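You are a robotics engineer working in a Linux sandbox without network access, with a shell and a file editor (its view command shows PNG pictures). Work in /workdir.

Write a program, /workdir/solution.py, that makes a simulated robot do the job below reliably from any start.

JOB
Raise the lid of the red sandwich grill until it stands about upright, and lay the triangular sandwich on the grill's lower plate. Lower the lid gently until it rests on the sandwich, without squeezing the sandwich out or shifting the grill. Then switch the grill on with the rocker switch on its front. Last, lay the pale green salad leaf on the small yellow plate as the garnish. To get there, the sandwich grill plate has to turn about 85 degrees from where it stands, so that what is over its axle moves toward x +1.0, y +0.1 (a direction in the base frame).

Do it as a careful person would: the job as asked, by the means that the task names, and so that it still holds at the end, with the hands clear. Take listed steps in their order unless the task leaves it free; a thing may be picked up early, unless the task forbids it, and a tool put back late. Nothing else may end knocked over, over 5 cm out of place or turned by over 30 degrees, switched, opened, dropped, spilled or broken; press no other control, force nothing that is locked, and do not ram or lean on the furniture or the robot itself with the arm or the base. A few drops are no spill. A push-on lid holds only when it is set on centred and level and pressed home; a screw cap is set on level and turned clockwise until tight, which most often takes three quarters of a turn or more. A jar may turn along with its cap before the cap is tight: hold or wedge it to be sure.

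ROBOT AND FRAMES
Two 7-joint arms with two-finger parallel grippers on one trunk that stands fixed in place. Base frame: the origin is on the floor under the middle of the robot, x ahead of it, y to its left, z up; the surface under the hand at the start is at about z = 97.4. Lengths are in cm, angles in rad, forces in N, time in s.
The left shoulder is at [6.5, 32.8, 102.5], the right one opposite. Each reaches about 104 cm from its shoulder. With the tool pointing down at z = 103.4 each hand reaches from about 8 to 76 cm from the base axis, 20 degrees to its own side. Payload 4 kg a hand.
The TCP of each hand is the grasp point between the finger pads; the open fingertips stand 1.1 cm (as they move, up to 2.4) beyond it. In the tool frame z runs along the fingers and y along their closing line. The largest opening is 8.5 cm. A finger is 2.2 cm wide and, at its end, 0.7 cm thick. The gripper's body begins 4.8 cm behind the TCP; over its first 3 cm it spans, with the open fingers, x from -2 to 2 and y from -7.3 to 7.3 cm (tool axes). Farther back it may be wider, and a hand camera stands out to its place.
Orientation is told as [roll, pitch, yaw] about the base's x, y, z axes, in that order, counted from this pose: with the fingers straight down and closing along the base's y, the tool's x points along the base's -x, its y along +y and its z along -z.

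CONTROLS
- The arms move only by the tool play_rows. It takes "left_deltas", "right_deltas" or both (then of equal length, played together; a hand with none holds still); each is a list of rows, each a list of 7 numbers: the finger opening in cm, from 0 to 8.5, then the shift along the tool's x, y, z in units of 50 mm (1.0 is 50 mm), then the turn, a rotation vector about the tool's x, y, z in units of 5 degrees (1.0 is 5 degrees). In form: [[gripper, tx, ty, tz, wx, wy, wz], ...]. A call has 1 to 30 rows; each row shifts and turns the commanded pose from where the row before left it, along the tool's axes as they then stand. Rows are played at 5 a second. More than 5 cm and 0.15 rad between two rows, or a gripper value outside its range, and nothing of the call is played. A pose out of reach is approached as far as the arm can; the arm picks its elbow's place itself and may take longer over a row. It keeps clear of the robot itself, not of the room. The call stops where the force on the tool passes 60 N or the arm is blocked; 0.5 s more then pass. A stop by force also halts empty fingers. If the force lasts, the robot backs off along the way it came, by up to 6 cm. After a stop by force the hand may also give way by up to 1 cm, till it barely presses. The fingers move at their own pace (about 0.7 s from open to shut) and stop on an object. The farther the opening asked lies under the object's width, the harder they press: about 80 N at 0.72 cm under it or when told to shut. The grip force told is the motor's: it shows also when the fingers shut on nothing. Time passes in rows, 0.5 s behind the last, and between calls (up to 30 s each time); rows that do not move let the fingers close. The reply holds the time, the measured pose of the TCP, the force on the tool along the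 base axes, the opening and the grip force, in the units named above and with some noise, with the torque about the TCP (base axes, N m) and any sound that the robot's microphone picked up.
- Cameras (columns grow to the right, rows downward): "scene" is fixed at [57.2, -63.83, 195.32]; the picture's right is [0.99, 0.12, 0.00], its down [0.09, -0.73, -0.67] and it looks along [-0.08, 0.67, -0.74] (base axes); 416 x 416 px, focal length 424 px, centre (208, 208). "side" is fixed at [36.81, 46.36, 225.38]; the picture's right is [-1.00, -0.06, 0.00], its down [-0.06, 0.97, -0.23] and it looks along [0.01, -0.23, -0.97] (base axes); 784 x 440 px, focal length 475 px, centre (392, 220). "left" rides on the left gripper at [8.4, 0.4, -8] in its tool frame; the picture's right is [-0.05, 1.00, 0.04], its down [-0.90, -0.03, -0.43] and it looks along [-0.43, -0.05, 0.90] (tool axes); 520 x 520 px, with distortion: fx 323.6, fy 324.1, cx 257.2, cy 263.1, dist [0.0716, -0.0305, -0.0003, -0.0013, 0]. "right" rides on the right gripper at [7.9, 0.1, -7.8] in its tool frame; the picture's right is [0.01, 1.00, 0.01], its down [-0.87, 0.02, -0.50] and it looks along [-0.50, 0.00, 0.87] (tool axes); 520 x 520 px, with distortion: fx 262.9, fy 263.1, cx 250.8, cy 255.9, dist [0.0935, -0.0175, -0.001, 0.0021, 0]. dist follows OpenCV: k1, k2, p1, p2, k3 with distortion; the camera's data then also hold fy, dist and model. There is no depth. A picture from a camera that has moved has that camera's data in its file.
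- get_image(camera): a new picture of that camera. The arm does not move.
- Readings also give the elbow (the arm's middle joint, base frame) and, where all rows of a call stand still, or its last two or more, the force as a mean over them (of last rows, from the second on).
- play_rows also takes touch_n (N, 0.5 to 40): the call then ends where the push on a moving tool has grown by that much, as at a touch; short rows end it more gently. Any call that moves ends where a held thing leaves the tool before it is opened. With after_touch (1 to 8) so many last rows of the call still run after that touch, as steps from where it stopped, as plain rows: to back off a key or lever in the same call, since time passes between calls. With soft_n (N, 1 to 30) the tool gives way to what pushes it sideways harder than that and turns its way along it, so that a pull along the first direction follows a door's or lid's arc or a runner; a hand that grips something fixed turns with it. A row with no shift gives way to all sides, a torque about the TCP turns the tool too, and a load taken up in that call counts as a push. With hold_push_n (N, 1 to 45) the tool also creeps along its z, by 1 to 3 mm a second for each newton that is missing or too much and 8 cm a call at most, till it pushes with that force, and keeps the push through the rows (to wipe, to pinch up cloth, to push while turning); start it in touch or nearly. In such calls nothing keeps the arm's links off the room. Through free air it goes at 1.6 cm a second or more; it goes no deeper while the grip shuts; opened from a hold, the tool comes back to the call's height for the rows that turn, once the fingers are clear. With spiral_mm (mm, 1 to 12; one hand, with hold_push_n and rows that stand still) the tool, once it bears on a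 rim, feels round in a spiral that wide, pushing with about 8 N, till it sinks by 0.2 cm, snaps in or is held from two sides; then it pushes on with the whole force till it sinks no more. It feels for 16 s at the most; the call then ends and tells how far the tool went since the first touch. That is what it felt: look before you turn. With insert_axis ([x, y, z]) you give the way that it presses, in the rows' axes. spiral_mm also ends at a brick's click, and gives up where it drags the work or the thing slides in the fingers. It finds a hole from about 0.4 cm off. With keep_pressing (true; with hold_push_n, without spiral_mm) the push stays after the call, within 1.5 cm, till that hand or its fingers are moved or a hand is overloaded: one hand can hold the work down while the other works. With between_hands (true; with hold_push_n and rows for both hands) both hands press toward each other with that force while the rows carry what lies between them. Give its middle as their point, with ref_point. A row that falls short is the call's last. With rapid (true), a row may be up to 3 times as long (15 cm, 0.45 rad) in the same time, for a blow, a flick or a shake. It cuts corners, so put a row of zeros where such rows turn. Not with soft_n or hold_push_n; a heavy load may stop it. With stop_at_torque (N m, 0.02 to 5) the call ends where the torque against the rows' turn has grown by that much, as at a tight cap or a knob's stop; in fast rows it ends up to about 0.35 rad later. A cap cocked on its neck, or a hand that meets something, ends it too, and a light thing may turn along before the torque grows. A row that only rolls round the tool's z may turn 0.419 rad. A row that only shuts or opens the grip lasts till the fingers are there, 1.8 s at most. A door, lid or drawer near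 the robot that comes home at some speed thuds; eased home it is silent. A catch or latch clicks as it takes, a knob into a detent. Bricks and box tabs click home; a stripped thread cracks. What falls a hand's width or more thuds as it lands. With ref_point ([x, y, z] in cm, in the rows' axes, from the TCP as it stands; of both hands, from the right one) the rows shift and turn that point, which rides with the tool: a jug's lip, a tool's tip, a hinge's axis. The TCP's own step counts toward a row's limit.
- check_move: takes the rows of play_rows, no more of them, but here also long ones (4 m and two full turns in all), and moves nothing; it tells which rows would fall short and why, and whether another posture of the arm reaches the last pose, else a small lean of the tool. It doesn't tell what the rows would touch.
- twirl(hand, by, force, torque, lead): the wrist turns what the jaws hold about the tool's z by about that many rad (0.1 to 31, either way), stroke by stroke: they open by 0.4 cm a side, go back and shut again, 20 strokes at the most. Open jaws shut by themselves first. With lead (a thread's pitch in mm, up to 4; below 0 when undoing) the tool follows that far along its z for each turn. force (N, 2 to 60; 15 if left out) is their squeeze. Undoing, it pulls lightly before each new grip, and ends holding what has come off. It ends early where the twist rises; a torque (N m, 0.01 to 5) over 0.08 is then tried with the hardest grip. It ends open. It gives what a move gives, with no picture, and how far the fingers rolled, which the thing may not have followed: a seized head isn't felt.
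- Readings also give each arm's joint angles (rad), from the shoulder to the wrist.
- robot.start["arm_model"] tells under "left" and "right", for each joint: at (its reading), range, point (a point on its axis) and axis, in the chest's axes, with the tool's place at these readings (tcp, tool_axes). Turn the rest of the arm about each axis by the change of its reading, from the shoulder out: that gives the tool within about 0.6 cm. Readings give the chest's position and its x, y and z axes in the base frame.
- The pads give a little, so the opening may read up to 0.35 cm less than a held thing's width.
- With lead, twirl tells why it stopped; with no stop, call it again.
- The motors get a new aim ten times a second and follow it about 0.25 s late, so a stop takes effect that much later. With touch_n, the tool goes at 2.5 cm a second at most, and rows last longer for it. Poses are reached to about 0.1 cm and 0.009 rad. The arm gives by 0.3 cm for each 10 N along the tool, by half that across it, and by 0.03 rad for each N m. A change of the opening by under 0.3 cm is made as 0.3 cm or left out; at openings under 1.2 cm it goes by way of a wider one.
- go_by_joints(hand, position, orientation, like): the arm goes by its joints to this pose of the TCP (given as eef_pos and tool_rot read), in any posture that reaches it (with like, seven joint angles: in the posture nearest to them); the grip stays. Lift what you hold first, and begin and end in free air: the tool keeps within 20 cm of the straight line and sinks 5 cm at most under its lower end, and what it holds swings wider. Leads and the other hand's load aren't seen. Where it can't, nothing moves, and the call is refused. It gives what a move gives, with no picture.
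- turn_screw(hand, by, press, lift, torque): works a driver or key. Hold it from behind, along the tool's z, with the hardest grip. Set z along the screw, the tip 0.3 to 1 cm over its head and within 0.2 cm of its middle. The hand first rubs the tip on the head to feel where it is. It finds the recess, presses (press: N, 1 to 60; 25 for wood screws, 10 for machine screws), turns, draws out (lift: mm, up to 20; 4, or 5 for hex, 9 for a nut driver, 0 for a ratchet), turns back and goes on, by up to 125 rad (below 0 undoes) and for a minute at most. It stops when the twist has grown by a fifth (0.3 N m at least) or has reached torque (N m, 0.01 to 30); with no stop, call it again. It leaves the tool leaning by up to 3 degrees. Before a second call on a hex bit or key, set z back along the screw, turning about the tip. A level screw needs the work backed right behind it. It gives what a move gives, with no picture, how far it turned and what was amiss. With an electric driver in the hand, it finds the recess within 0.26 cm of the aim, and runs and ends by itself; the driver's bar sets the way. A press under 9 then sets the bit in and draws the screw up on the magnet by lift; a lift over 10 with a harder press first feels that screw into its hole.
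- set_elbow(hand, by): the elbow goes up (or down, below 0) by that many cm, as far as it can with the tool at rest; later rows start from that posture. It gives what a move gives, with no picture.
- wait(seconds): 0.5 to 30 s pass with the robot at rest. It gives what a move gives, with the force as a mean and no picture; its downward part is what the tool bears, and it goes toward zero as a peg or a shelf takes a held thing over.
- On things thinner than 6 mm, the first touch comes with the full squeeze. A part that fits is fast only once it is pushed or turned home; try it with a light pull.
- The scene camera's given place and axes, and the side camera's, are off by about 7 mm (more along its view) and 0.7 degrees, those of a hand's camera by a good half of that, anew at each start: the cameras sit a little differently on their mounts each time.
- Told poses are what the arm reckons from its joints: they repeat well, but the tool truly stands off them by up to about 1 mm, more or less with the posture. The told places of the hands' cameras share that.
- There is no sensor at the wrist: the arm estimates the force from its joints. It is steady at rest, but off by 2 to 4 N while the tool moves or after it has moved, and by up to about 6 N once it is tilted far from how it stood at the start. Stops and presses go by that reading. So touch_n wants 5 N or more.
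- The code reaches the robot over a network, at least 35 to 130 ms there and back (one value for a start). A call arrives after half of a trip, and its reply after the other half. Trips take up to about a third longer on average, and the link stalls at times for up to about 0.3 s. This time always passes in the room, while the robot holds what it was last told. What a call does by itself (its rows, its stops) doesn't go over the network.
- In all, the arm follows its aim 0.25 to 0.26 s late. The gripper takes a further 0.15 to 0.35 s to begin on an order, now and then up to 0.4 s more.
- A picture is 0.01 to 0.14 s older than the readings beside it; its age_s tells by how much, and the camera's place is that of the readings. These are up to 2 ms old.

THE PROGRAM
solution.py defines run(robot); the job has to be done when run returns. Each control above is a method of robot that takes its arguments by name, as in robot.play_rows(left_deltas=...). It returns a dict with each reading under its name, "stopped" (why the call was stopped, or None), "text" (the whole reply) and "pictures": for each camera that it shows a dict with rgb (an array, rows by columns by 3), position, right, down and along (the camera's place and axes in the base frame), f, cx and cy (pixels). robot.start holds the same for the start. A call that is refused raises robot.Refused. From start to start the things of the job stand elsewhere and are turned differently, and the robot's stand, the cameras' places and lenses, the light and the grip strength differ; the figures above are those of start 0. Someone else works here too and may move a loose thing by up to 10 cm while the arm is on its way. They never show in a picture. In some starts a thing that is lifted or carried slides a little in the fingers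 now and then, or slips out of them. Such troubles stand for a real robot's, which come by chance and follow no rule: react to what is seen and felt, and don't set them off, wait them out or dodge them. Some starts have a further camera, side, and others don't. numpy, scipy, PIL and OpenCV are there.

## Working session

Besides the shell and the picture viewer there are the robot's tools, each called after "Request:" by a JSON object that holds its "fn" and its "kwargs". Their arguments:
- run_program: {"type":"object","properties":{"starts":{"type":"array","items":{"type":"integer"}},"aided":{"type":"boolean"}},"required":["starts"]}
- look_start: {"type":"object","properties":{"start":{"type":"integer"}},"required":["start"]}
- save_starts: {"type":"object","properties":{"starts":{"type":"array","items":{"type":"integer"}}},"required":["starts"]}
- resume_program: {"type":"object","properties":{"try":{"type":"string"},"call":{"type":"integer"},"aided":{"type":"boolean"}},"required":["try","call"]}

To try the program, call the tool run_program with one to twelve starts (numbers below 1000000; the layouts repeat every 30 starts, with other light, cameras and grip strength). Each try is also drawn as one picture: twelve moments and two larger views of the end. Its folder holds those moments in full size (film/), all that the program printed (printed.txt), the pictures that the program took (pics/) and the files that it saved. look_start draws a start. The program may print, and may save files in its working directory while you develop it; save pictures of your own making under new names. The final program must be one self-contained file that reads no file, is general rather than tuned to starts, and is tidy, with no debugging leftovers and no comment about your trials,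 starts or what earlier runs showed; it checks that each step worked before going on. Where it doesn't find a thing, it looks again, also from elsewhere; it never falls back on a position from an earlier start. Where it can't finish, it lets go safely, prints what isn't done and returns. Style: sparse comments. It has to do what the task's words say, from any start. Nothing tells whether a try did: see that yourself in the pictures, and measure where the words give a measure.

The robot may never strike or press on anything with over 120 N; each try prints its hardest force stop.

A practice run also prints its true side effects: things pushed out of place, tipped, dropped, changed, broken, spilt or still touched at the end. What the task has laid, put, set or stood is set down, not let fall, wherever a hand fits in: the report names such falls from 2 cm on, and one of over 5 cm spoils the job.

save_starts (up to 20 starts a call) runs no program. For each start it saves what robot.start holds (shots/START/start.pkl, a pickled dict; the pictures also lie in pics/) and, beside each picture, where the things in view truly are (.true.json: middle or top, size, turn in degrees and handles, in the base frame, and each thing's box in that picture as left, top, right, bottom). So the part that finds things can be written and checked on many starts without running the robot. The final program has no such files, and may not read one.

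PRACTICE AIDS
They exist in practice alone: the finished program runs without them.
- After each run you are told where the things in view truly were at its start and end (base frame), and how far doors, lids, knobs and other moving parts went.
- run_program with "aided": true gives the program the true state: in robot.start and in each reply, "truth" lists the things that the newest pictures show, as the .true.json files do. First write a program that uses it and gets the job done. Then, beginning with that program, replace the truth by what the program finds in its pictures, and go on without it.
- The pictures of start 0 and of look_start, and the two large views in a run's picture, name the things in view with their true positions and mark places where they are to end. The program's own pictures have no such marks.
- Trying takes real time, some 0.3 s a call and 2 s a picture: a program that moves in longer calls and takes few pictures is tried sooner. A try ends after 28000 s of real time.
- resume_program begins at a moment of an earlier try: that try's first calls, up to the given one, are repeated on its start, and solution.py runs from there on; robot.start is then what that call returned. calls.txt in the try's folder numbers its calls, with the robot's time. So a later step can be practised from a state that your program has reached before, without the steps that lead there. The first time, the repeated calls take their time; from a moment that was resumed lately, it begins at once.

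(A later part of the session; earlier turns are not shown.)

```bash
cd /workdir && wc -l src/*.py && cat src/f_job.py
```

```text
   84 src/a_base.py
  175 src/b_view.py
  168 src/c_things.py
   70 src/d_room.py
  115 src/e_arm.py
  678 src/f_job.py
 1290 total
# ---------------------------------------------------------------- finding and getting about

class Kitchen:
    """What is known of the workplace, and moves and looks that use it."""

    def __init__(self, robot):
        self.left, self.right = Arm(robot, 'left'), Arm(robot, 'right')
        self.grill = self.site = None
        self.things = {}

    @property
    def inward(self):
        return rz(self.grill[3])[:, 0]

    def fixtures(self):
        return [Solid(self.site, points) for points in NEIGHBOURS]

    def loose(self, without=None):
        return [Solid(self.things[kind.name], kind.points) for kind in (SANDWICH, LEAF, PLATE)
                if kind.name in self.things and kind is not without]

    def solids(self, without=None):
        return self.fixtures() + grill_solids(self.grill) + self.loose(without)

    def room(self, poses, opening, solids, load=()):
        return np.minimum(gaps(poses, hand_balls(opening), solids, self.site[2]),
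                          gaps(poses, np.vstack([finger_balls(opening), *load]), solids) + 1)

    def travel(self, arm, goal, holding=None, load=(), **pace):
        """Moves through free air to a pose, on a way that keeps clear of everything known."""
        start = arm.goal = arm.p, arm.R
        stops = [goal]
        if self.grill is not None:
            other = self.right if arm is self.left else self.left
            solids, out = [*self.solids(holding), other], -self.inward
            detours = [[], [3 * UP], [9 * UP], [7 * out], [7 * out + UP, 8 * out + 12 * UP], [16 * out], [22 * out]]
            least = np.inf
            for a, b in itertools.product(detours, repeat=2):
                way = [(start[0] + d, start[1]) for d in a] + [(goal[0] + d, goal[1]) for d in b[::-1]] + [goal]
                length = sum(norm(q[0] - p[0]) for p, q in zip([start, *way], way)) / 40
                if length < least:
                    poses = arm.path(way, step=3, turn=15)
                    tight = tightness(self.room(poses, arm.opening, solids, load))
                    cost = length + tight.max() + tight.sum() / 5 + 2 * max(arm.strain(*pose) for pose in poses) ** 2
                    if holding:
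                        cost += max(0, COUNTER_EDGE + 6 - min(local(self.site, p)[0] for p, _ in way))
                    if cost < least:
                        stops, least = way, cost
        if arm.go(*stops, **pace):
            return norm(arm.p - goal[0]) < 0.3 or arm.settle(goal)
        return False

    def rest_pose(self, arm):
        return np.array([38, 30.0 * arm.side, 122]), aim(0, 25, 170)

    def ease(self, arm):
        """Swings the arm, in free air, into a posture that is far from its joints' limits."""
        return any(arm.swing_to((self.rest_pose(arm)[0] + [dx, 0, 0], aim(0, 25, spin)))
                   for dx, spin in ((0, 170), (1, 165), (5, 150), (5, 210), (8, 110)))

    def unwind(self, arm):
        self.travel(arm, self.rest_pose(arm))
        self.ease(arm)

    def reach(self, arm, goal):
        """Moves the empty hand to a pose, from another posture if need be."""
        if self.travel(arm, goal):
            return True
        self.unwind(arm)
        return self.travel(arm, goal)

    def freshen(self, arm):
        if np.abs(arm.joints[[0, 2, 4]]).max() > 1.7 or arm.joints[5] < 0:
            self.unwind(arm)

    def get_ready(self, arm):
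        arm.play([(arm.p + dz * UP, arm.R) for dz in (4, 8)])
        if not self.ease(arm):
            raise Failed(f'the {arm.hand} arm cannot get into its working posture')

    def look(self, arm, eye, target, turn):
        """A view of a target from about `eye`, with the camera about `turn` degrees round from the hand's far side."""
        twist = bearing(eye - arm.shoulder) + 180 + turn
        shifts = [np.zeros(3)] if self.grill is None else [
            dx * self.inward + dz * UP for dx in (0, -7, -14, 5, 10) for dz in (0, 6)]
        options = list(itertools.product(shifts, (0, -25, 25, -50, 50)))
        poses = [arm.viewpoint(eye + shift, target, twist + extra) for shift, extra in options]
        costs = np.array([norm(shift) / 20 + abs(extra) / 100 + 3 * arm.strain(*pose) ** 2
                          for (shift, extra), pose in zip(options, poses)])
        if self.grill is not None:
            costs += tightness(self.room(poses, arm.opening, self.solids()) - 2)
        self.reach(arm, poses[costs.argmin()])
        return arm.view()

    def look_at_grill(self, arm, eye, target, turn):
        return self.look(arm, placed(self.grill, eye), placed(self.grill, target), turn)

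    def find_grill(self):
        """Finds the shut grill, and with it the counter's height and how the left camera sits."""
        arm, views = self.left, []
        sigma = [3, 3, 3, 8, 0.08, 0.01]
        for shift in np.array([[0, 0, 0], [-4, -10, 3], [-4, 18, 3]]):
            for eye, target, turn in (([42, 28, 131], [62, 15, 97], 78), ([44, 14, 136], [61, 12, 97], 25),
                                      ([42, -4, 131], [62, 11, 97], -50)):
                views.append(self.look(arm, eye + shift, target + shift, turn))
            pose = rough_grill(views[-3:])
            if pose is None:
                continue
            pose, match, _ = fit_outline(views[-3:], View.redness, grill_shape, pose, sigma, (24, 12, 6, 4), True)
            if match < 0.6:
                arm.mount[:] = 0
                continue
            self.grill = self.site = pose
            views += [self.look_at_grill(arm, [-42, -10, 27], [-8, -2, 4], -60),
                      self.look_at_grill(arm, [-38, -2, 36], [-22, 3, 0], -20)]
            pose, match, _ = fit_outline(views[-5:], View.redness, grill_shape, pose, sigma, (12, 6, 3), True)
            if match > 0.7:
                self.grill = self.site = pose
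                for kind in (SANDWICH, LEAF):
                    self.detect(views[-1], kind)
                return
        raise Failed('the grill was not found')

    def refit_grill(self, view, search):
        """Updates the grill's place and its lid's angle from one view; tells whether they matched."""
        moves = itertools.product((0, -5, 5, -10, 10), (0, -5, 5, -10, 10), (0, -15, 15)) if search else [(0, 0, 0)]
        sigma = [4, 4, 0.01, 10, 1e-4, 4] if search else [0.5, 0.5, 0.01, 1, 1e-4, 4]
        best, best_score = None, 0.0
        for dx, dy, turn in moves:
            place = self.grill[:5] + [dx, dy, 0, turn, 0]
            for angle in (0, 12, 24)[:2 if search else 3] if lid_is_down(view, place) else (LID_STOP,):
                pose, match, visible = fit_outline([view], View.redness, grill_shape, np.r_[place, angle], sigma,
                                                   (30, 16, 8, 4) if search else (16, 8, 4))
                if match > 0.68 and visible > 0.2 and match ** 3 * visible > best_score:
                    best, best_score = pose, match ** 3 * visible
        if best is None:
            return False
        doubt = 1 if view.mount.any() else 3
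        if norm(best[:2] - self.grill[:2]) < 0.5 * doubt and abs(best[3] - self.grill[3]) < 1.3 * doubt:
            best[:5] = self.grill[:5]
        self.grill = best
        return True

    def check_grill(self, arm):
        """Looks where the grill stands and how far its lid is open; returns the view."""
        eyes = ([-38, -4, 34], [-36, 6, 38], [-38, -12, 30]) if arm is self.left else ([-34, -20, 34], [-30, -12, 38])
        for eye, turn in zip(eyes, (-50, 10, -70)):
            view = self.look_at_grill(arm, eye, [-7, 0, 5], turn)
            if self.refit_grill(view, search=False) or self.refit_grill(view, search=True):
                return view
        raise Failed('the grill was not found again')

    def on_counter(self, points):
        x, y, _ = np.moveaxis(local(self.site, points), -1, 0)
        return (x > COUNTER_EDGE - 2) & (x < np.where(np.abs(y) < 29, 12, -11)) & ~self.on_grill(points, 0)

    def on_grill(self, points, margin=3):
        x, y, _ = np.moveaxis(local(self.grill, points), -1, 0)
        return (x > margin - 14) & (x < 10.5 - margin) & (np.abs(y) < 15 - margin)

    def on_plate(self, points, margin=-3):
        return np.linalg.norm(local(self.things[PLATE.name], points)[..., :2], axis=-1) < 9.2 - margin

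    def detect(self, view, kind, near=None):
        """Searches one view for a thing, on each surface where it can lie, and notes what it finds."""
        size, z = self.site[4], self.site[2]
        surfaces = [(kind, placed(self.site, [-20, 0, 0]), 62, self.on_counter)]
        if kind is SANDWICH and self.grill[5] > 45:
            surfaces.insert(0, (kind, placed(self.grill, HOT_PLATE), 24, lambda points: self.on_grill(points, 0)))
        if kind is LEAF and PLATE.name in self.things:
            surfaces.append((LEAF_ON_PLATE, placed(self.things[PLATE.name], PLATE_FLOOR * UP), 20, self.on_plate))
        for look, centre, span, allowed in surfaces:
            screens = [*lid_parts(self.grill), placed(self.site, OVEN), placed(self.site, COOKER)]
            if centre[2] < z + 3:
                screens.append(placed(self.grill, BODY))
            if near is not None:
                centre, span = np.r_[near[:2], centre[2]], 13
            pose = spot(view, look, centre, span, size, screens, allowed, self.things.get(kind.name))
            if pose is not None:
                self.things[kind.name] = pose
                return pose
        return None

    def find(self, arm, kind):
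        """Looks where the thing was last seen, then along the whole counter."""
        along = {SANDWICH.name: (27, 5, 45, -15), LEAF.name: (-8, 12, -30, 28), PLATE.name: (-32, -12, -50)}[kind.name]
        spots = [placed(self.site, [-28, y, 0]) for y in along]
        if kind is SANDWICH:
            spots.append(placed(self.grill, [-12, 0, 3]))
        if kind.name in self.things:
            spots.insert(0, self.things[kind.name][:3])
        for (height, turn), point in itertools.product(((33, 0), (28, -60), (28, 60)), spots):
            view = self.look(arm, point - 4 * self.inward + height * UP, point - 2 * self.inward, turn)
            pose = self.detect(view, kind)
            if pose is not None:
                return pose
        raise Failed(f'the {kind.name} was not found')


# ---------------------------------------------------------------- the job

# A hold on the handle: where along it, the hand's lean to the side, and its tilts with the lid down and up.
Hold = collections.namedtuple('Hold', 'along skew low high', defaults=[82])
Grasp = collections.namedtuple('Grasp', 'arm kind thing grip points release')


class Job(Kitchen):
    """The steps of the job. While a hand holds something, `let_go` is the safe way to be rid of it."""

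    let_go = None

    def free_hands(self):
        if self.let_go:
            self.let_go()

    def on_bar(self, hold, angle, slack=0.0):
        """The tool pose that has the lid's handle between the pads, or on the lower one if they are `slack` apart."""
        tilt = np.interp(angle, [0, 45, 65, 85, 100], [hold.low, max(hold.low, 45), 62, hold.high - 4, hold.high])
        R = rz(self.grill[3]) @ ry(-tilt) @ rx(hold.skew) @ rz(90) @ DOWN
        bar = placed(self.grill, with_lid(BAR + [0, hold.along, 0], angle))
        return bar + slack / 2 * R[:, 1] * np.sign(R[2, 1]) - PAD_MIDDLE * R[:, 2], R

    def choose_hold(self):
        solids = self.fixtures() + self.loose()

        def cost(hold):
            poses = [self.on_bar(hold, angle) for angle in (0, 20, 45, 65, 75, 85, 100)]
            return (4 * max(self.left.strain(*pose, straight_wrist=True) for pose in poses) ** 2
                    + tightness(self.room(poses, 4, solids).min())
                    + abs(hold.along) / 12 + abs(hold.skew) / 20 + abs(hold.low - 42) / 30 + abs(hold.high - 82) / 20)

        options = itertools.product((0, 3, 6, -3, -6), (0, -8, -16, 8), (42, 35, 28), (82, 86, 90))
        return min(itertools.starmap(Hold, options), key=cost)

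    def take_bar(self, hold, angle):
        arm = self.left
        p, R = self.on_bar(hold, angle)
        way = [self.on_bar(hold, a) for a in (50, 65, 80) if angle > 90] + [(p - 5 * R[:, 2], R)]
        arm.grip(4.8)
        if self.reach(arm, way[0]) and arm.go(*way, step=2, turn=3) and arm.settle((p, R)):
            for under in (0.2, 0.55):
                arm.grip(BAR_WIDTH * self.grill[4] - under)
                if arm.squeeze > 9:
                    self.let_go = lambda: self.let_down(hold, 9.5)
                    return True
        self.leave_bar(hold)
        return False

    def leave_bar(self, hold):
        arm = self.left
        self.let_go = None
        if arm.opening < 4.2:
            arm.grip(4.2)
        p, R = arm.goal
        arm.go((p - 6 * R[:, 2], R), *[self.on_bar(hold, a) for a in (80, 65, 50) if self.grill[5] > 90], step=2, turn=3)
        arm.grip(OPEN)

    def outward(self, angle):
        return -(rz(self.grill[3]) @ ry(angle + BAR_ANGLE))[:, 0]

    def swing(self, hold, end):
        """Carries the gripped handle along its arc; returns the angle reached.

        Low down the hand gives way, so as not to drag the grill. Higher up it keeps to
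        the arc, or the handle would roll off the pads.
        """
        arm, start = self.left, self.grill[5]
        give = (arm.p - self.on_bar(hold, start)[0]) @ self.outward(start)
        for angle in np.linspace(start, end, int(abs(end - start) / 7) + 2)[1:]:
            p, R = self.on_bar(hold, angle)
            if not arm.go((p + give * self.outward(angle), R), step=1.3, turn=3):
                break
            pull = arm.force @ self.outward(angle) - 1
            if angle > 30:
                give, pull = 0.65 * give, pull - np.clip(pull, -5, 5)
            give += np.clip(pull / 27, -0.45, 0.45)
        x, _, z = local(self.grill, arm.p + PAD_MIDDLE * arm.R[:, 2]) - HINGE
        self.grill = np.r_[self.grill[:5], bearing([-x, z]) - BAR_ANGLE]
        return self.grill[5]

    def let_down(self, hold, end):
        """Lowers the gripped lid. Once past its balance it only lies on the lower finger, so nothing presses on it."""
        arm = self.left
        for _ in range(3):
            if self.grill[5] > 71:
                self.swing(hold, 66)
        start, bar = self.grill[5], BAR_WIDTH * self.grill[4]
        offset = arm.goal[0] - self.on_bar(hold, start)[0]
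        slow = max(min(start, 48) - 20, end + 1)
        angles = np.r_[np.arange(start, slow, -2), np.arange(slow, end, -0.8), end]
        slacks = np.interp(angles, [slow, min(start, 48)], [3.4, 0.3])
        fades = np.interp(angles, [max(start - 16, slow), start], [0, 1])
        poses = [self.on_bar(hold, angle, slack) for angle, slack in zip(angles, slacks)]
        poses = [(p + fade * offset, R) for (p, R), fade in zip(poses, fades)]
< truncated lines 303-368 >
...)]

    def pick(self, arm, kind, closing, opening, shut, rolls, set_down):
        """Grips a thing across its middle and lifts it; returns the Grasp, or None."""
        arm.grip(opening)
        for _ in range(4):
            planned = self.things[kind.name]
            grip, before, room = self.plan_grip(arm, kind, closing, opening, shut, rolls, set_down)
            if kind is LEAF and room < 0.3:
                self.draw_out_leaf()
                return None
            if room < -1:
                raise Failed(f'there is no room to grip the {kind.name}')
            if not self.reach(arm, before):
                return None
            thing = self.detect(arm.view(), kind, near=planned)
            if thing is None:
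                thing = self.find(arm, kind)
                if norm(thing[:3] - planned[:3]) > 1 or not self.reach(arm, before):
                    continue
            turn = wrap(thing[3] - planned[3]) if kind is SANDWICH else wrap(2 * (thing[3] - planned[3])) / 2
            if norm(thing[:3] - planned[:3]) > 2.5 or abs(turn) > 25:
                continue
            grip, before = ((thing[:3] + rz(turn) @ (p - planned[:3]), rz(turn) @ R) for p, R in (grip, before))
            grasp = Grasp(arm, kind, thing, grip, (placed(thing, kind.points) - grip[0]) @ grip[1], min(opening, shut + 2))
            if not (arm.settle(before) and arm.go(grip, step=1.2)):
                arm.go(before, step=2)
                return None
            if kind is LEAF:
                # It folds as it is squeezed, and its rib needs room to go down.
                arm.grip(0.92 * LEAF_WIDTH * thing[4])
                grasp = grasp._replace(grip=(grip[0] + 0.9 * UP, grip[1]))
                arm.go(grasp.grip, step=0.5)
            arm.grip(shut)
            self.let_go = lambda: self.put_back(grasp)
            if not arm.go(before, step=1):
                arm.go(before, step=1)
            if self.holds(grasp, arm.view()):
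                return grasp
            self.set_down(grasp, grasp.grip)
            return None
        return None

    def holds(self, grasp, view):
        """Whether the thing is between the fingers: felt there or, since the leaf hardly resists, seen there."""
        arm = grasp.arm
        if grasp.kind is LEAF:
            image, expected = view.paleness(), view.cover([arm.p + grasp.points @ arm.R.T]) & view.free()
            if np.sum(image[expected] > 1.4 * np.percentile(image[view.free()], 20) + 10) > 0.6 * expected.sum():
                return True
        felt = arm.squeeze
        for _ in range(5):
            if felt < 1.5:
                arm.play([arm.goal])
                felt += arm.squeeze
        return felt >= 1.5

    def carry(self, grasp, goal):
        """Takes the held thing to a pose; returns the view from there, or None if it was lost on the way."""
        arm = grasp.arm
        corners = grasp.points[ConvexHull(grasp.points).vertices]
        for _ in range(4):
            arrived = self.travel(arm, goal, grasp.kind, np.c_[corners, np.full(len(corners), 1.3)], step=2.5, turn=6)
            if not arrived:
                arm.go((arm.p + 2 * UP, arm.R), step=1)
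            view = arm.view()
            if not self.holds(grasp, view):
                self.open_hand(grasp)
                return None
            if arrived:
                return view
        self.put_back(grasp)
        return None

    def set_down(self, grasp, pose):
        arm = grasp.arm
        if not arm.go(pose, step=0.6) and arm.p[2] > pose[0][2] + 0.7:
            arm.go(pose, step=0.6)
        self.open_hand(grasp)

    def put_back(self, grasp):
        p, R = grasp.grip
        self.travel(grasp.arm, (p + 3 * UP, R), grasp.kind, step=2.5, turn=6)
        self.set_down(grasp, grasp.grip)

    def open_hand(self, grasp):
        arm, (p, R) = grasp.arm, grasp.grip
        turn = bearing((arm.R @ R.T)[:, 0])
        self.things[grasp.kind.name] = grasp.thing + [*(arm.p - p), turn, 0]
        self.let_go = None
        arm.grip(grasp.release)
        arm.go((arm.goal[0] + (np.ptp(grasp.kind.points[:, 2]) + 1) * arm.R[:, 2] / arm.R[2, 2], arm.goal[1]), step=1.5)

    def lies_on_grill(self, sandwich):
        return self.on_grill(placed(sandwich, SANDWICH.points), 1).all()

    def load_sandwich(self):
        arm = self.left
        for _ in range(7):
            self.freshen(arm)
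            sandwich = self.find(arm, SANDWICH)
            if self.lies_on_grill(sandwich):
                return
            target = placed(self.grill, HOT_PLATE)
            width = SANDWICH_WIDTH * (sandwich[4] + self.site[4]) / 2
            grasp = self.pick(arm, SANDWICH, 90, OPEN, width - 0.95, (0,), target)
            if grasp:
                height = grasp.grip[0][2] - grasp.thing[2]
                p, R = self.plan_set_down(arm, grasp.grip[1], target + height * UP, OPEN, self.solids(SANDWICH))[1]
                if self.carry(grasp, (p + 3 * UP, R)):
                    self.set_down(grasp, (p, R))
                    sandwich = self.detect(self.check_grill(arm), SANDWICH)
                    if sandwich is not None and self.lies_on_grill(sandwich):
                        return
        raise Failed('the sandwich did not get onto the grill')

    def park_left(self):
        self.reach(self.left, (np.array([32.0, 50, 123]), aim(20, 20, 170)))

    def survey(self, sigma, calibrate=False):
        """Fits the grill to three views of the right camera; returns its pose and the view of the counter before it."""
        arm = self.right
        views = [self.check_grill(arm), self.look_at_grill(arm, [-26, -6, 36], [-12, -2, 4], 40),
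                 self.look_at_grill(arm, [-30, -20, 36], [-24, -16, 0], -10)]
        pose, match, _ = fit_outline(views, View.redness, grill_shape, self.grill, sigma, (14, 7, 3), calibrate)
        return pose if match > 0.6 else self.grill, views[-1]

    def change_hands(self):
        """Parks the left hand and finds how the right camera sits, by the grill."""
        self.park_left()
        view = self.survey([0.1, 0.1, 0.05, 0.3, 1e-4, 2], calibrate=True)[1]
        for kind in (PLATE, LEAF):
            self.detect(view, kind)

    def plan_press(self, height):
        """Poses that bring one fingertip corner to the rocker: farther off, on the counter and just before it.

        Also tells the room that they leave to the leaf.
        """
        solids = self.solids(LEAF)
        leaf = [Solid(self.things[LEAF.name], LEAF.points)] if LEAF.name in self.things else []
        options = []
        for heading, tilt, spin in itertools.product(range(0, 51, 10), (40, 45, 50, 55), range(70, 181, 10)):
            R = aim(self.grill[3] + heading, tilt, spin)
            if np.abs(self.inward @ R).min() < 0.27:
                continue
            corners = SHUT_TIPS @ R.T
            p = placed(self.grill, ROCKER + [-0.95, 0, height]) - corners[(corners @ self.inward).argmax()]
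            lowest = p[2] + corners[:, 2].min() - self.site[2]
            way = (p - 3 * R[:, 2] - 1.5 * self.inward + UP, R), (p - lowest * UP, R), (p, R)
            to_leaf = gaps(way, np.vstack([finger_balls(0), hand_balls(0)]), leaf).min()
            room = min(gaps(way, hand_balls(0), solids).min() - 0.9, 4 * lowest,
                       gaps(way, hand_balls(0), [], self.site[2]).min() + 0.5)
            cost = tightness(room) + tightness(max(3 * to_leaf, 0.6)) / 2 + 2 * self.right.strain(p, R) ** 2
            options.append((cost, way, to_leaf))
        return min(options, key=lambda option: option[0])[1:]

    def feel_counter(self, pose):
        """Corrects the counter's height by a touch; in this pose the fingertips should just be on it."""
        arm, (p, R) = self.right, pose
        if arm.go((p + 0.8 * UP, R), step=1.2):
            arm.go((p - 1.3 * UP, R), step=0.075, touch_n=5)
            rise = np.eye(6)[2] * (arm.p[2] - p[2])
            if arm.stopped and norm(rise) < 0.7:
                self.grill, self.site = self.grill + rise, self.site + rise

    def press(self, firmly):
        """Pushes the rocker's lower wing in, bit by bit; tells whether it clicked.

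        The push slants down as far as the fingertip holds, which adds leverage and keeps the
        grill in place. At its hardest, a firm push strokes on to the end of the wing.
        """
        arm, axes = self.right, rz(self.grill[3])
        start, R = arm.goal
        most, play, strokes = (34, 0.9, 7) if firmly else (22, 0.3, 0)
        arm.go((start + 0.12 * self.inward, R))
        tare, touch, peak = arm.force, 0, 0
        for _ in range(40):
            push, _, lift = (tare - arm.force) @ axes
            depth, aside, rise = (arm.p - start) @ axes
            peak = max(peak, push)
            if 'click' in arm.text or arm.stopped or push < 0.8 * peak - 2.5 or rise < -0.75 or touch > 1.3:
                break
            if push < 2.5:
                touch, step = depth, [0.12, 0, 0]
            elif peak < most and depth < touch + play:
                slant = 0.65 + 1.4 * rise
                step = [0.12, -0.4 * aside, np.clip(-(lift + slant * (push + 2)) / 20, -0.14, 0)]
            elif strokes:
                strokes, step = strokes - 1, [0.06, -0.4 * aside, -0.14]
            else:
                break
            arm.go((arm.goal[0] + axes @ step, R))
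        clicked = 'click' in arm.text
        arm.go((arm.p - (arm.p - start) @ self.inward * self.inward, R), step=0.7)
        return clicked

    def lamp_glow(self):
        """How white the lamp beside the rocker looks from the front."""
        view = self.look_at_grill(self.right, [-32, -22, 27], LAMP, -30)
        return view.rgb.min(2)[view.cover([placed(self.grill, LAMP + BALL * 0.8)])].max(initial=0)

    def steady_grill(self):
        """Takes the resting lid's handle from above, over the switch, so that the grill cannot slide."""
        solids = [*self.solids(), self.right]

        def cost(hold):
            pose = self.on_bar(hold, self.grill[5])
            room = gaps([pose], hand_balls(4.8), solids)[0]
            return 4 * self.left.strain(*pose) ** 2 + tightness(room) + hold.low / 30 + hold.along / 2

        options = itertools.product((-7, -5, -3), (-10, -20, -30, -40), (-16, 0, 16, 32))
        hold = min(itertools.starmap(Hold, options), key=cost)
        if self.take_bar(hold, self.grill[5]):
            self.let_go = lambda: self.leave_bar(hold)

    def switch_on(self):
        arm = self.right
        self.change_hands()
        dark = self.lamp_glow()
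        for height, firmly in ((-0.56, False), (-0.42, True), (-0.25, True), (-0.6, True)):
            if self.plan_press(height)[1] < 0.2:
                self.draw_out_leaf()
            far, grounded, (p, R) = self.plan_press(height)[0]
            arm.grip(0)
            if self.reach(arm, far):
                seen_level = self.site[2]
                self.feel_counter(grounded)
                ready = arm.settle((p + (self.site[2] - seen_level) * UP, R))
                if firmly:
                    self.steady_grill()
                clicked = ready and self.press(firmly)
                if firmly:
                    self.free_hands()
                    self.park_left()
                arm.go(far, step=1.5)
                glow = self.lamp_glow()
                if glow > dark + 70 or (clicked and glow > 140):
                    return
            self.grill = self.survey([1, 1, 0.01, 3, 1e-4, 2])[0]
        raise Failed("the grill's lamp did not come on")

    def draw_out_leaf(self):
        """Sets a fingertip into the leaf's hollow and slides it away from the grill."""
        arm, solids = self.right, self.solids(LEAF)
        leaf = self.find(arm, LEAF)
        options = []
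        for heading, tilt, spin in itertools.product(range(-30, 61, 15), (25, 35, 45, 55), (90, 135, 180)):
            R = aim(self.grill[3] + heading, tilt, spin)
            corners = SHUT_TIPS @ R.T
            p = leaf[:3] + 0.45 * UP - corners[corners[:, 2] < corners[:, 2].min() + 0.01].mean(0)
            way = [(p - 3 * R[:, 2] + UP, R), (p + 1.5 * UP, R), (p, R), (p - 6 * self.inward, R)]
            room = self.room(way, 0, solids).min()
            if room > 0:
                options.append((tightness(room) + 2 * max(arm.strain(*pose) for pose in way) ** 2 + tilt / 60, way))
        arm.grip(0)
        if options:
            far, *way = min(options, key=lambda option: option[0])[1]
            if self.reach(arm, far):
                arm.go(*way, step=0.6)
                arm.go((arm.goal[0] + 3 * UP, far[1]), step=1)
        self.find(arm, LEAF)

    def serve(self, grasp):
        """Takes the held leaf to the plate, wherever that stands by then, and lays it down."""
        height = grasp.grip[0][2] - grasp.thing[2]
        for _ in range(3):
            plate = self.things[PLATE.name]
            target = placed(plate, PLATE_FLOOR * UP) + height * UP
            p, R = self.plan_set_down(grasp.arm, grasp.arm.goal[1], target, grasp.release, self.solids(LEAF))[1]
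            view = self.carry(grasp, (p + 3.2 * UP, R))
            if not view:
                return
            now = self.detect(view, PLATE, near=plate)
            if now is None:
                break
            if norm(now[:2] - plate[:2]) < 1:
                self.set_down(grasp, (p, R))
                return
        self.put_back(grasp)

    def garnish(self):
        arm = self.right
        self.reach(arm, (placed(self.site, [-31, -20, 20]), aim(15, 20, 180)))
        for _ in range(8):
            self.freshen(arm)
            arm.grip(max(arm.opening, 5))
            plate = self.find(arm, PLATE)
            leaf = self.find(arm, LEAF)
            if self.on_plate(leaf[:3], 6):
                return
            width = LEAF_WIDTH * leaf[4]
            grasp = self.pick(arm, LEAF, 0, width + 2, 0.78 * width, (0, -6, 6, -12, 12), placed(plate, PLATE_FLOOR * UP))
            if grasp:
                self.serve(grasp)
        raise Failed('the leaf did not get onto the plate')

    def withdraw(self):
        self.free_hands()
        for arm in (self.right, self.left):
            if self.grill is not None and norm(arm.p - self.rest_pose(arm)[0]) > 1:
                self.reach(arm, self.rest_pose(arm))


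def run(robot):
    job = Job(robot)
    steps = [('raising the lid', job.raise_lid), ('laying the sandwich on the grill', job.load_sandwich),
             ('lowering the lid', job.lower_lid), ('switching the grill on', job.switch_on),
             ('laying the leaf on the plate', job.garnish)]
    try:
        job.get_ready(job.right)
        job.get_ready(job.left)
        job.find_grill()
        while steps:
            steps[0][1]()
            steps.pop(0)
    except (Failed, robot.Refused) as reason:
        print(f'Stopped: {reason}. Not done: {", ".join(name for name, _ in steps)}.')
    job.withdraw()
```

```bash
cd /workdir && cat src/a_base.py src/d_room.py src/e_arm.py
```

```text
"""Toast a sandwich in the red grill and lay the salad leaf on the yellow plate.

Lengths are in cm, angles in degrees. Things are found by fitting their outlines
in the hand cameras' pictures, and are looked at again right before each use.
"""
import collections
import itertools

import cv2
import numpy as np
from scipy.optimize import least_squares, minimize
from scipy.spatial import ConvexHull
from scipy.spatial.distance import cdist
from scipy.spatial.transform import Rotation as Rot

UP = np.array([0.0, 0.0, 1.0])
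DOWN = np.diag([-1.0, 1.0, -1.0])
OPEN = 8.5
PAD_MIDDLE = 0.5


class Failed(Exception):
    """A step of the job did not work."""


# ---------------------------------------------------------------- geometry

def rx(a):
    return Rot.from_euler('x', a, degrees=True).as_matrix()


def ry(a):
    return Rot.from_euler('y', a, degrees=True).as_matrix()


def rz(a):
    return Rot.from_euler('z', a, degrees=True).as_matrix()


def norm(v):
    return float(np.linalg.norm(v))


def wrap(a):
    return (a + 180) % 360 - 180


def bearing(v):
    return float(np.degrees(np.arctan2(v[1], v[0])))


def between(a, b):
    """The shortest rotation that takes direction a to direction b."""
    c = np.cross(a, b)
    return Rot.from_rotvec(c / max(norm(c), 1e-9) * np.arctan2(norm(c), np.dot(a, b))).as_matrix()


def aim(heading, tilt, spin):
    """Tool axes with the fingers tilted from straight down toward a heading; spin 180 has the camera on top."""
    return rz(heading) @ ry(-tilt) @ rz(spin) @ DOWN


def box(lo, hi):
    return np.array(list(itertools.product(*zip(lo, hi))), float)


def ring(n):
    a = np.arange(n) * 2 * np.pi / n
    return np.c_[np.cos(a), np.sin(a), np.zeros(n)]


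BALL = np.vstack([ring(16) * np.cos(e) + UP * np.sin(e) for e in np.radians(np.arange(-67.5, 68, 22.5))] + [UP, -UP])


def swept(centres, radius):
    return (np.array(centres, float)[:, None] + BALL * radius).reshape(-1, 3)


def rounded_box(lo, hi, radius):
    corners = box(np.add(lo, radius), np.subtract(hi, radius))
    sides = box([-1] * 3, [1] * 3)
    return np.vstack([c + BALL[(BALL * s > -1e-6).all(1)] * radius for c, s in zip(corners, sides)])


# ---------------------------------------------------------------- clearance

class Solid:
    """A convex obstacle, given by model points at a pose."""

    def __init__(self, pose, points, tilt=0):
        self.normals = BALL @ (rz(pose[3]) @ ry(tilt)).T
        self.offsets = (placed(pose, points) @ self.normals.T).max(0)

    def distance(self, points):
        return (points @ self.normals.T - self.offsets).max(1)


# What stands round the grill, in the grill's frame.
COUNTER_EDGE = -40
OVEN = box([-11.5, 29.8, 0], [22, 80, 26.8])
COOKER = prism(ring(16) * 13 + [-0.3, -40.6, 0], 0, 26.5)
NEIGHBOURS = [
    OVEN, COOKER,
    box([-14.7, 31.5, 2], [-11, 36.5, 23]),      # oven dials
    box([-16, 40, 20], [-11, 80, 26]),           # oven handle
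    box([-3.5, -30, 14], [3, -24.4, 18.5]),      # cooker handle
    box([-14.8, -43, 3], [-12, -38, 8]),         # cooker dial
    box([-38, -70, 0], [-18, -43, 9.5]),         # cups
    box([-38, 50, 0], [-14, 75, 5.5]),           # bread
    box([-5.5, -90, 50], [25, 24, 120]),         # wall cupboard
    box([-10.5, -90, 57], [25, 24, 120]),        # its handles
    box([23, -90, 0], [40, 90, 120]),            # wall
]


def grill_solids(pose):
    angle = pose[5]
    lid = [LID, box([-13.5, -14.5, 6.2], [12, 14.5, 9]), *HANDLE]
    return ([Solid(pose, BODY), Solid(pose, box([-13.4, -14.5, 5], [14, 14.5, 6.3]))]
            + [Solid(pose, with_lid(part, angle), angle) for part in lid])


SHUT_TIPS = box([-1, -0.6, 2.3], [1, 0.6, 2.3])


def finger_balls(opening):
    """Balls (x, y, z, radius) in the tool frame that fill the finger pads."""
    y, tip = opening / 2 + 0.35, tip_reach(opening)
    return np.array([(x, s * y, tip - z, 0.5) for x in (-0.6, 0.6) for s in (-1, 1) for z in (0.5, 2.3)])


def hand_balls(opening):
    """The same for the finger links, the gripper's body, the cameras and the wrist."""
    half, tip = opening / 2, tip_reach(opening)
    balls = [(0, 0, -9.6, 3.9), (0, 0, -13, 4), (0, 0, -18, 4.4), (0, 0, -24, 4.8), (0, 0, -31, 6),
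             (8.9, 0, -9.2, 2.9), (5.5, 0, -11.5, 1.6), (6.3, 0, -15.7, 2.3)]
    for s in (-1, 1):
        balls += [(0, s * (half + 1.7), tip - 4.6, 1.7), (0, s * 4.3, -9.3, 2), (6.3, s * 3.6, -15.7, 2.3),
                  (-4.6, s * 0.8, -8.7, 2.3)] + [(x, s * (4.9 + half / 5), -6.6, 1.6) for x in (-0.8, 0.8)]
    return np.array(balls)


def gaps(poses, balls, solids, floor=-np.inf):
    """For each tool pose, the least gap between the balls and the solids or the floor."""
    points = np.concatenate([p + balls[:, :3] @ R.T for p, R in poses])
    distance = np.min([points[:, 2] - floor] + [s.distance(points) for s in solids], 0)
    return (distance.reshape(len(poses), -1) - balls[:, 3]).min(1)


def tightness(gap):
    """A cost that is 0 from 3 cm of room on and rises ever faster below."""
    return np.maximum(3 - gap, 0) ** 2 / 3


# ---------------------------------------------------------------- the arms

UPPER_ARM, FOREARM, HAND_LENGTH = 42.1, 31.4, 31.0
EASY_POSTURE = [0.0, 0.0, 0.0, 1.6, 0.0, 1.2, 0.0]


class Arm:
    """One arm. A pose is (position, tool axes); `goal` is the commanded pose, from which rows count."""

    def __init__(self, robot, hand):
        self.robot, self.hand = robot, hand
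        self.side = 1 if hand == 'left' else -1
        self.shoulder = np.array([6.5, 32.8 * self.side, 102.5])
        self.opening = OPEN
        self.mount = np.zeros(6)
        self.read(robot.start)
        self.goal = self.p, self.R
        picture = robot.start['pictures'][hand]
        self.eye = (np.array(picture['position']) - self.p) @ self.R
        self.gaze = np.array(picture['along']) @ self.R

    def read(self, reply):
        self.text, self.stopped = reply['text'], reply['stopped']
        self.p = np.array(reply[self.hand + '_eef_pos'])
        self.R = Rot.from_euler('xyz', reply[self.hand + '_tool_rot']).as_matrix() @ DOWN
        self.force = np.array(reply[self.hand + '_force'])
        self.width = reply[self.hand + '_width']
        self.squeeze = reply[self.hand + '_gripper_force']
        self.joints = np.array(reply[self.hand + '_joint angles'])

    def distance(self, points):
        """As for a Solid: the hand is an obstacle to the other one."""
        balls = np.vstack([hand_balls(self.width), finger_balls(self.width)])
        return (cdist(points, self.p + balls[:, :3] @ self.R.T) - balls[:, 3]).min(1) - 1

    def twist(self, p, R):
        """The tool's turn about its own axis, counted so that it never wraps inside the wrist's range."""
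        heading = bearing(p - self.shoulder)
        return heading + (bearing((between(R[:, 2], -UP) @ R @ DOWN)[:, 0]) - heading) % 360

    def strain(self, p, R, straight_wrist=False):
        """0 for an easy pose; about 1 where the arm comes to one of its limits or to the trunk."""
        wrist = p - HAND_LENGTH * R[:, 2] - self.shoulder
        reach = norm(wrist)
        lift = np.arccos(np.clip((UPPER_ARM ** 2 + reach ** 2 - FOREARM ** 2) / (2 * UPPER_ARM * reach), -1, 1))
        elbow = rz(bearing(wrist)) @ ry(-np.degrees(np.arcsin(wrist[2] / reach) + lift))[:, 0] * UPPER_ARM
        across = np.cross(R[:, 2], wrist - elbow)
        bend = bearing([(wrist - elbow) @ R[:, 2], norm(across)])
        roll = max(abs(bearing([across @ R[:, 1], across @ R[:, 0]])), abs(self.twist(p, R) - bearing(p - self.shoulder) - 180))
        limits = [0, (reach - 67) / 4, (38 - reach) / 10, (bend - 100) / 15, (26 - norm((wrist + self.shoulder)[:2])) / 12]
        return max(limits + ([] if straight_wrist else [(35 - bend) / 30, (roll - 110) / 45]))

    def line(self, start, end, step=4.0, turn=7.5):
        """Poses from after `start` up to `end`, at most `step` cm and `turn` degrees apart."""
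        (p0, R0), (p1, R1) = start, end
        swing = Rot.from_matrix(between(R0[:, 2], R1[:, 2])).as_rotvec()
        t0, t1 = self.twist(p0, R0), self.twist(p1, R1)
        count = int(max(norm(p1 - p0) / step, (abs(t1 - t0) + 1.2 * np.degrees(norm(swing))) / turn)) + 1
        return [(p0 + (p1 - p0) * s, between(-UP, Rot.from_rotvec(swing * s).apply(R0[:, 2])) @ rz(t0 + (t1 - t0) * s) @ DOWN)
                for s in np.arange(1, count + 1) / count]

    def path(self, stops, **pace):
        return [pose for a, b in zip([self.goal, *stops], stops) for pose in self.line(a, b, **pace)]

    def rows(self, poses, openings=None):
        openings = [self.opening] * len(poses) if openings is None else openings
        return [[float(opening), *((p1 - p0) @ R0 / 5).tolist(), *(Rot.from_matrix(R0.T @ R1).as_rotvec(degrees=True) / 5).tolist()]
                for (p0, R0), (p1, R1), opening in zip([self.goal, *poses], poses, openings)]

    def play(self, poses, openings=None, **options):
        """Plays one row a pose; tells whether the last one was reached."""
        rows = self.rows(poses, openings)
        self.opening = rows[-1][0]
        for i in range(0, len(rows), 30):
            self.read(self.robot.play_rows(**{self.hand + '_deltas': rows[i:i + 30]}, **options))
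            if self.stopped or 'out of reach' in self.text or norm(self.p - poses[:i + 30][-1][0]) > 2:
                self.goal = self.p, self.R
                return False
        self.goal = poses[-1]
        return True

    def go(self, *stops, step=4.0, turn=7.5, **options):
        return self.play(self.path(stops, step=step, turn=turn), **options)

    def settle(self, pose):
        """In free air: takes out what is left between the measured pose and this one."""
        self.goal = self.p, self.R
        return self.go(pose, step=2)

    def grip(self, opening):
        for _ in range(3):
            if self.play([self.goal], [opening]):
                return

    def swing_to(self, pose):
        p, R = pose
        try:
            self.read(self.robot.go_by_joints(hand=self.hand, position=p.tolist(), like=EASY_POSTURE,
                                              orientation=Rot.from_matrix(R @ DOWN).as_euler('xyz').tolist()))
        except self.robot.Refused:
            return False
        self.goal = self.p, self.R
        return norm(self.p - p) < 2

    def viewpoint(self, eye, target, twist):
        """The tool pose that has the camera at `eye`, looking at `target`."""
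        R = rz(twist) @ DOWN
        R = between(R @ self.gaze, np.subtract(target, eye)) @ R
        return np.array(eye, float) - R @ self.eye, R

    def view(self):
        reply = self.robot.get_image(camera=self.hand)
        return View(reply['pictures'][self.hand], self.p, self.R, self.width, self.mount)
```

```bash
cd /workdir && sed -n 298,372p src/f_job.py; cat dev/c8.py dev/xs.py dev/x_on.py; cat dev/pr.py
```

```text
            if arm.go(poses[at], step=1) and arm.play(poses[at:], bar + slacks[at:]):
                break
        arm.go(self.on_bar(hold, end + 3), step=0.6)
        self.grill = np.r_[self.grill[:5], end + 3]
        self.leave_bar(hold)

    def raise_lid(self):
        for _ in range(3):
            hold = self.choose_hold()
            if self.take_bar(hold, self.grill[5] if self.grill[5] > 3 else 0):
                if self.swing(hold, LID_STOP - 3) > 90:
                    self.leave_bar(hold)
                else:
                    self.let_down(hold, -2)
            self.check_grill(self.left)
            if self.grill[5] > 85:
                return
            self.unwind(self.left)
        raise Failed('the lid does not stay open')

    def lower_lid(self):
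        for short in (0, 4, 8, 0):
            self.freshen(self.left)
            self.grill = np.r_[self.grill[:5], LID_STOP - short]
            hold = self.choose_hold()
            if self.take_bar(hold, self.grill[5]):
                self.let_down(hold, 9.5)
            self.check_grill(self.left)
            if self.grill[5] < 4:
                raise Failed('the lid has shut with no sandwich under it')
            if self.grill[5] < 30:
                return
        raise Failed('the lid did not come down')

    def plan_grip(self, arm, kind, closing, opening, shut, rolls, set_down):
        """The grip and the pose before it that suit picking up and setting down best, and the room that they leave."""
        thing, solids = self.things[kind.name], self.solids(kind)
        tips = box([-1.1, -shut / 2 - 0.7, tip_reach(shut)], [1.1, shut / 2 + 0.7, tip_reach(shut)])
        clear = max(np.ptp(kind.points[:, 2]) + 1.2, 3)
        options = []
        for flip, lean, roll in itertools.product((0, 180), range(-40, 41, 10), rolls):
            R = rz(thing[3] + closing - 90 + flip) @ rx(roll) @ ry(lean) @ DOWN
            p = thing[:3] + (0.4 - (tips @ R[2]).min()) * UP
            befores = [p + clear * R[:, 2] / R[2, 2], p + clear * UP]
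            rooms = self.room([(q, R) for q in (p, *befores)], opening, solids)
            room = min(rooms[0], rooms[1:].max())
            cost = 2 * tightness(room) + 4 * arm.strain(p, R) ** 2 + ((lean - 8) / 40) ** 2 + (roll / 7) ** 2
            options.append((cost + 5 * (room < 0.3), ((p, R), (befores[rooms[1:].argmax()], R), room)))
        best, least = None, np.inf
        for cost, plan in sorted(options, key=lambda option: option[0]):
            if cost < least:
                p, R = plan[0]
                cost += self.plan_set_down(arm, R, set_down + (p[2] - thing[2]) * UP, opening, solids)[0]
                if cost < least:
                    best, least = plan, cost
        return best

    def plan_set_down(self, arm, R, p, opening, solids):
        turns = np.arange(-180, 180, 15)
        poses = [(p, rz(turn) @ R) for turn in turns]
        room = np.minimum(self.room([(p + 3 * UP, Q) for _, Q in poses], opening, solids), gaps(poses, hand_balls(opening), solids))
        costs = tightness(room - 1) + [4 * arm.strain(*pose) ** 2 + abs(arm.twist(*pose) - arm.twist(p, R)) / 400 for pose in poses]
        return costs.min(), poses[costs.argmin()]

    def pick(self, arm, kind, closing, opening, shut, rolls, set_down):
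        """Grips a thing across its middle and lifts it; returns the Grasp, or None."""
        arm.grip(opening)
        for _ in range(4):
            planned = self.things[kind.name]
            grip, before, room = self.plan_grip(arm, kind, closing, opening, shut, rolls, set_down)
            if kind is LEAF and room < 0.3:
                self.draw_out_leaf()
                return None
            if room < -1:
                raise Failed(f'there is no room to grip the {kind.name}')
from c1 import *
import solution as S
from solution import *
class Rb: start=common.load(0)
J=S.Job(Rb); arm=J.right
for s in range(30):
    g,sw,lf,pl=world(s); J.grill=J.site=np.r_[g,12]; J.things={'leaf':lf,'plate':pl}; so=J.solids(LEAF); L=[Solid(lf,LEAF.points)]; out=[]
    for side in (1,-1):
        o=[]
        for heading,tilt in itertools.product(range(40,76,5),range(45,66,5)):
            z=aim(g[3]+heading,tilt,0)[:,2]; y=np.cross(z,J.inward)*side; y/=norm(y); R=np.c_[np.cross(y,z),y,z]
            c=SHUT_TIPS@R.T; low=c[(c@(J.inward-0.1*UP)).argmax()]
            p=placed(g,ROCKER+[-1,-0.45,-1.25])-low; lowest=p[2]+c[:,2].min()-g[2]
            way=(p-3*R[:,2]-1.5*J.inward+UP,R),(p-lowest*UP,R),(p,R),(p+J.inward,R)
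            a=gaps(way,hand_balls(0),so).min(); b=gaps(way,hand_balls(0),[],g[2]).min(); tl=gaps(way,np.vstack([finger_balls(0),hand_balls(0)]),L).min(); st=arm.strain(p,R)
            o.append((tightness(min(a,b+.5))+tightness(max(3*tl,.6))/2+2*st**2+(1-abs(y[2]))*2,heading,tilt,a,b,tl,st,lowest,arm.twist(p,R)-bearing(p-arm.shoulder)))
        out.append('c%.1f h%d t%d room%.1f fl%.1f lf%.1f st%.2f low%.1f tw%.0f'%min(o))
    print(s,*out,sep=' | ')
# xs.py RUN VIEW experiment.py : builds a solution that restores the job's state of that view and runs go(job)
import sys,pickle,subprocess,numpy as np
L=pickle.load(open(f'/workdir/runs/{sys.argv[1]}/log.pkl','rb')); i=int(sys.argv[2]); e=L[i]
m={h:[x['mount'] for x in L[:i+1] if x['hand']==h] for h in('left','right')}
subprocess.run('/workdir/dev/mk.sh d',shell=True)
A=lambda v:f'np.array({np.round(v,5).tolist()})'
s=open('/workdir/dev/'+sys.argv[3]).read()+f'''
def _run(robot):
    st=dict(robot.start); st['pictures']={{}}
    for h in('left','right'): st['pictures'].update(robot.get_image(camera=h)['pictures'])
    st.update({{k:v for k,v in robot.wait(seconds=0.5).items() if k!='pictures'}})
    class Rb:
        start=st
        def __getattr__(s,n): return getattr(robot,n)
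    job=ST['job']=Job(Rb()); job.grill={A(e['grill'])}; job.site={A(e['site'])}
    job.things={{{', '.join(f'{k!r}:{A(v)}' for k,v in e['things'].items())}}}
    job.left.mount[:]={A(m['left'][-1])}; job.right.mount[:]={A(m['right'][-1] if m['right'] else np.zeros(6))}
    for a in(job.left,job.right): a.opening=float(np.clip(a.width,0,8.5))
    go(job)
'''
open('/workdir/solution.py','a').write(s)

def go(job):
    job.change_hands=lambda:None
    job.switch_on()
import sys,glob,re,numpy as np
for d in sorted(sum((glob.glob(f'/workdir/runs/{a}*') for a in sys.argv[1:]),[])):
    num=lambda t:np.array(re.findall(r'-?\d+\.?\d*(?:e-?\d+)?',t),float)
    prev=None; P=[]
    for l in open(d+'/dbg.txt'):
        m=re.search(r' r (\S+) +(?:SHORT )?\[(.*?)\] e .* F \[(.*?)\]',l)
        if m:
            p,f=num(m[2]),num(m[3])
            if m[1].startswith('press'): P.append((num(l.split('rock')[-1]),prev[1]-f,' '.join(re.findall(r'@(?:rk|gr)\S*',l))))
            else: prev=(p,f)
        if l.startswith('* press'):
            i=next((i for i,e in enumerate(P) if e[1][0]>2),len(P)-1)
            print(d.split('/')[-1],l.split()[-1],len(P),'; '.join('%.2f,%.2f,%.2f:%.0f,%.0f%s'%(*q,f[0],f[2],g) for q,f,g in P[max(i-1,0):])); P=[]
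```

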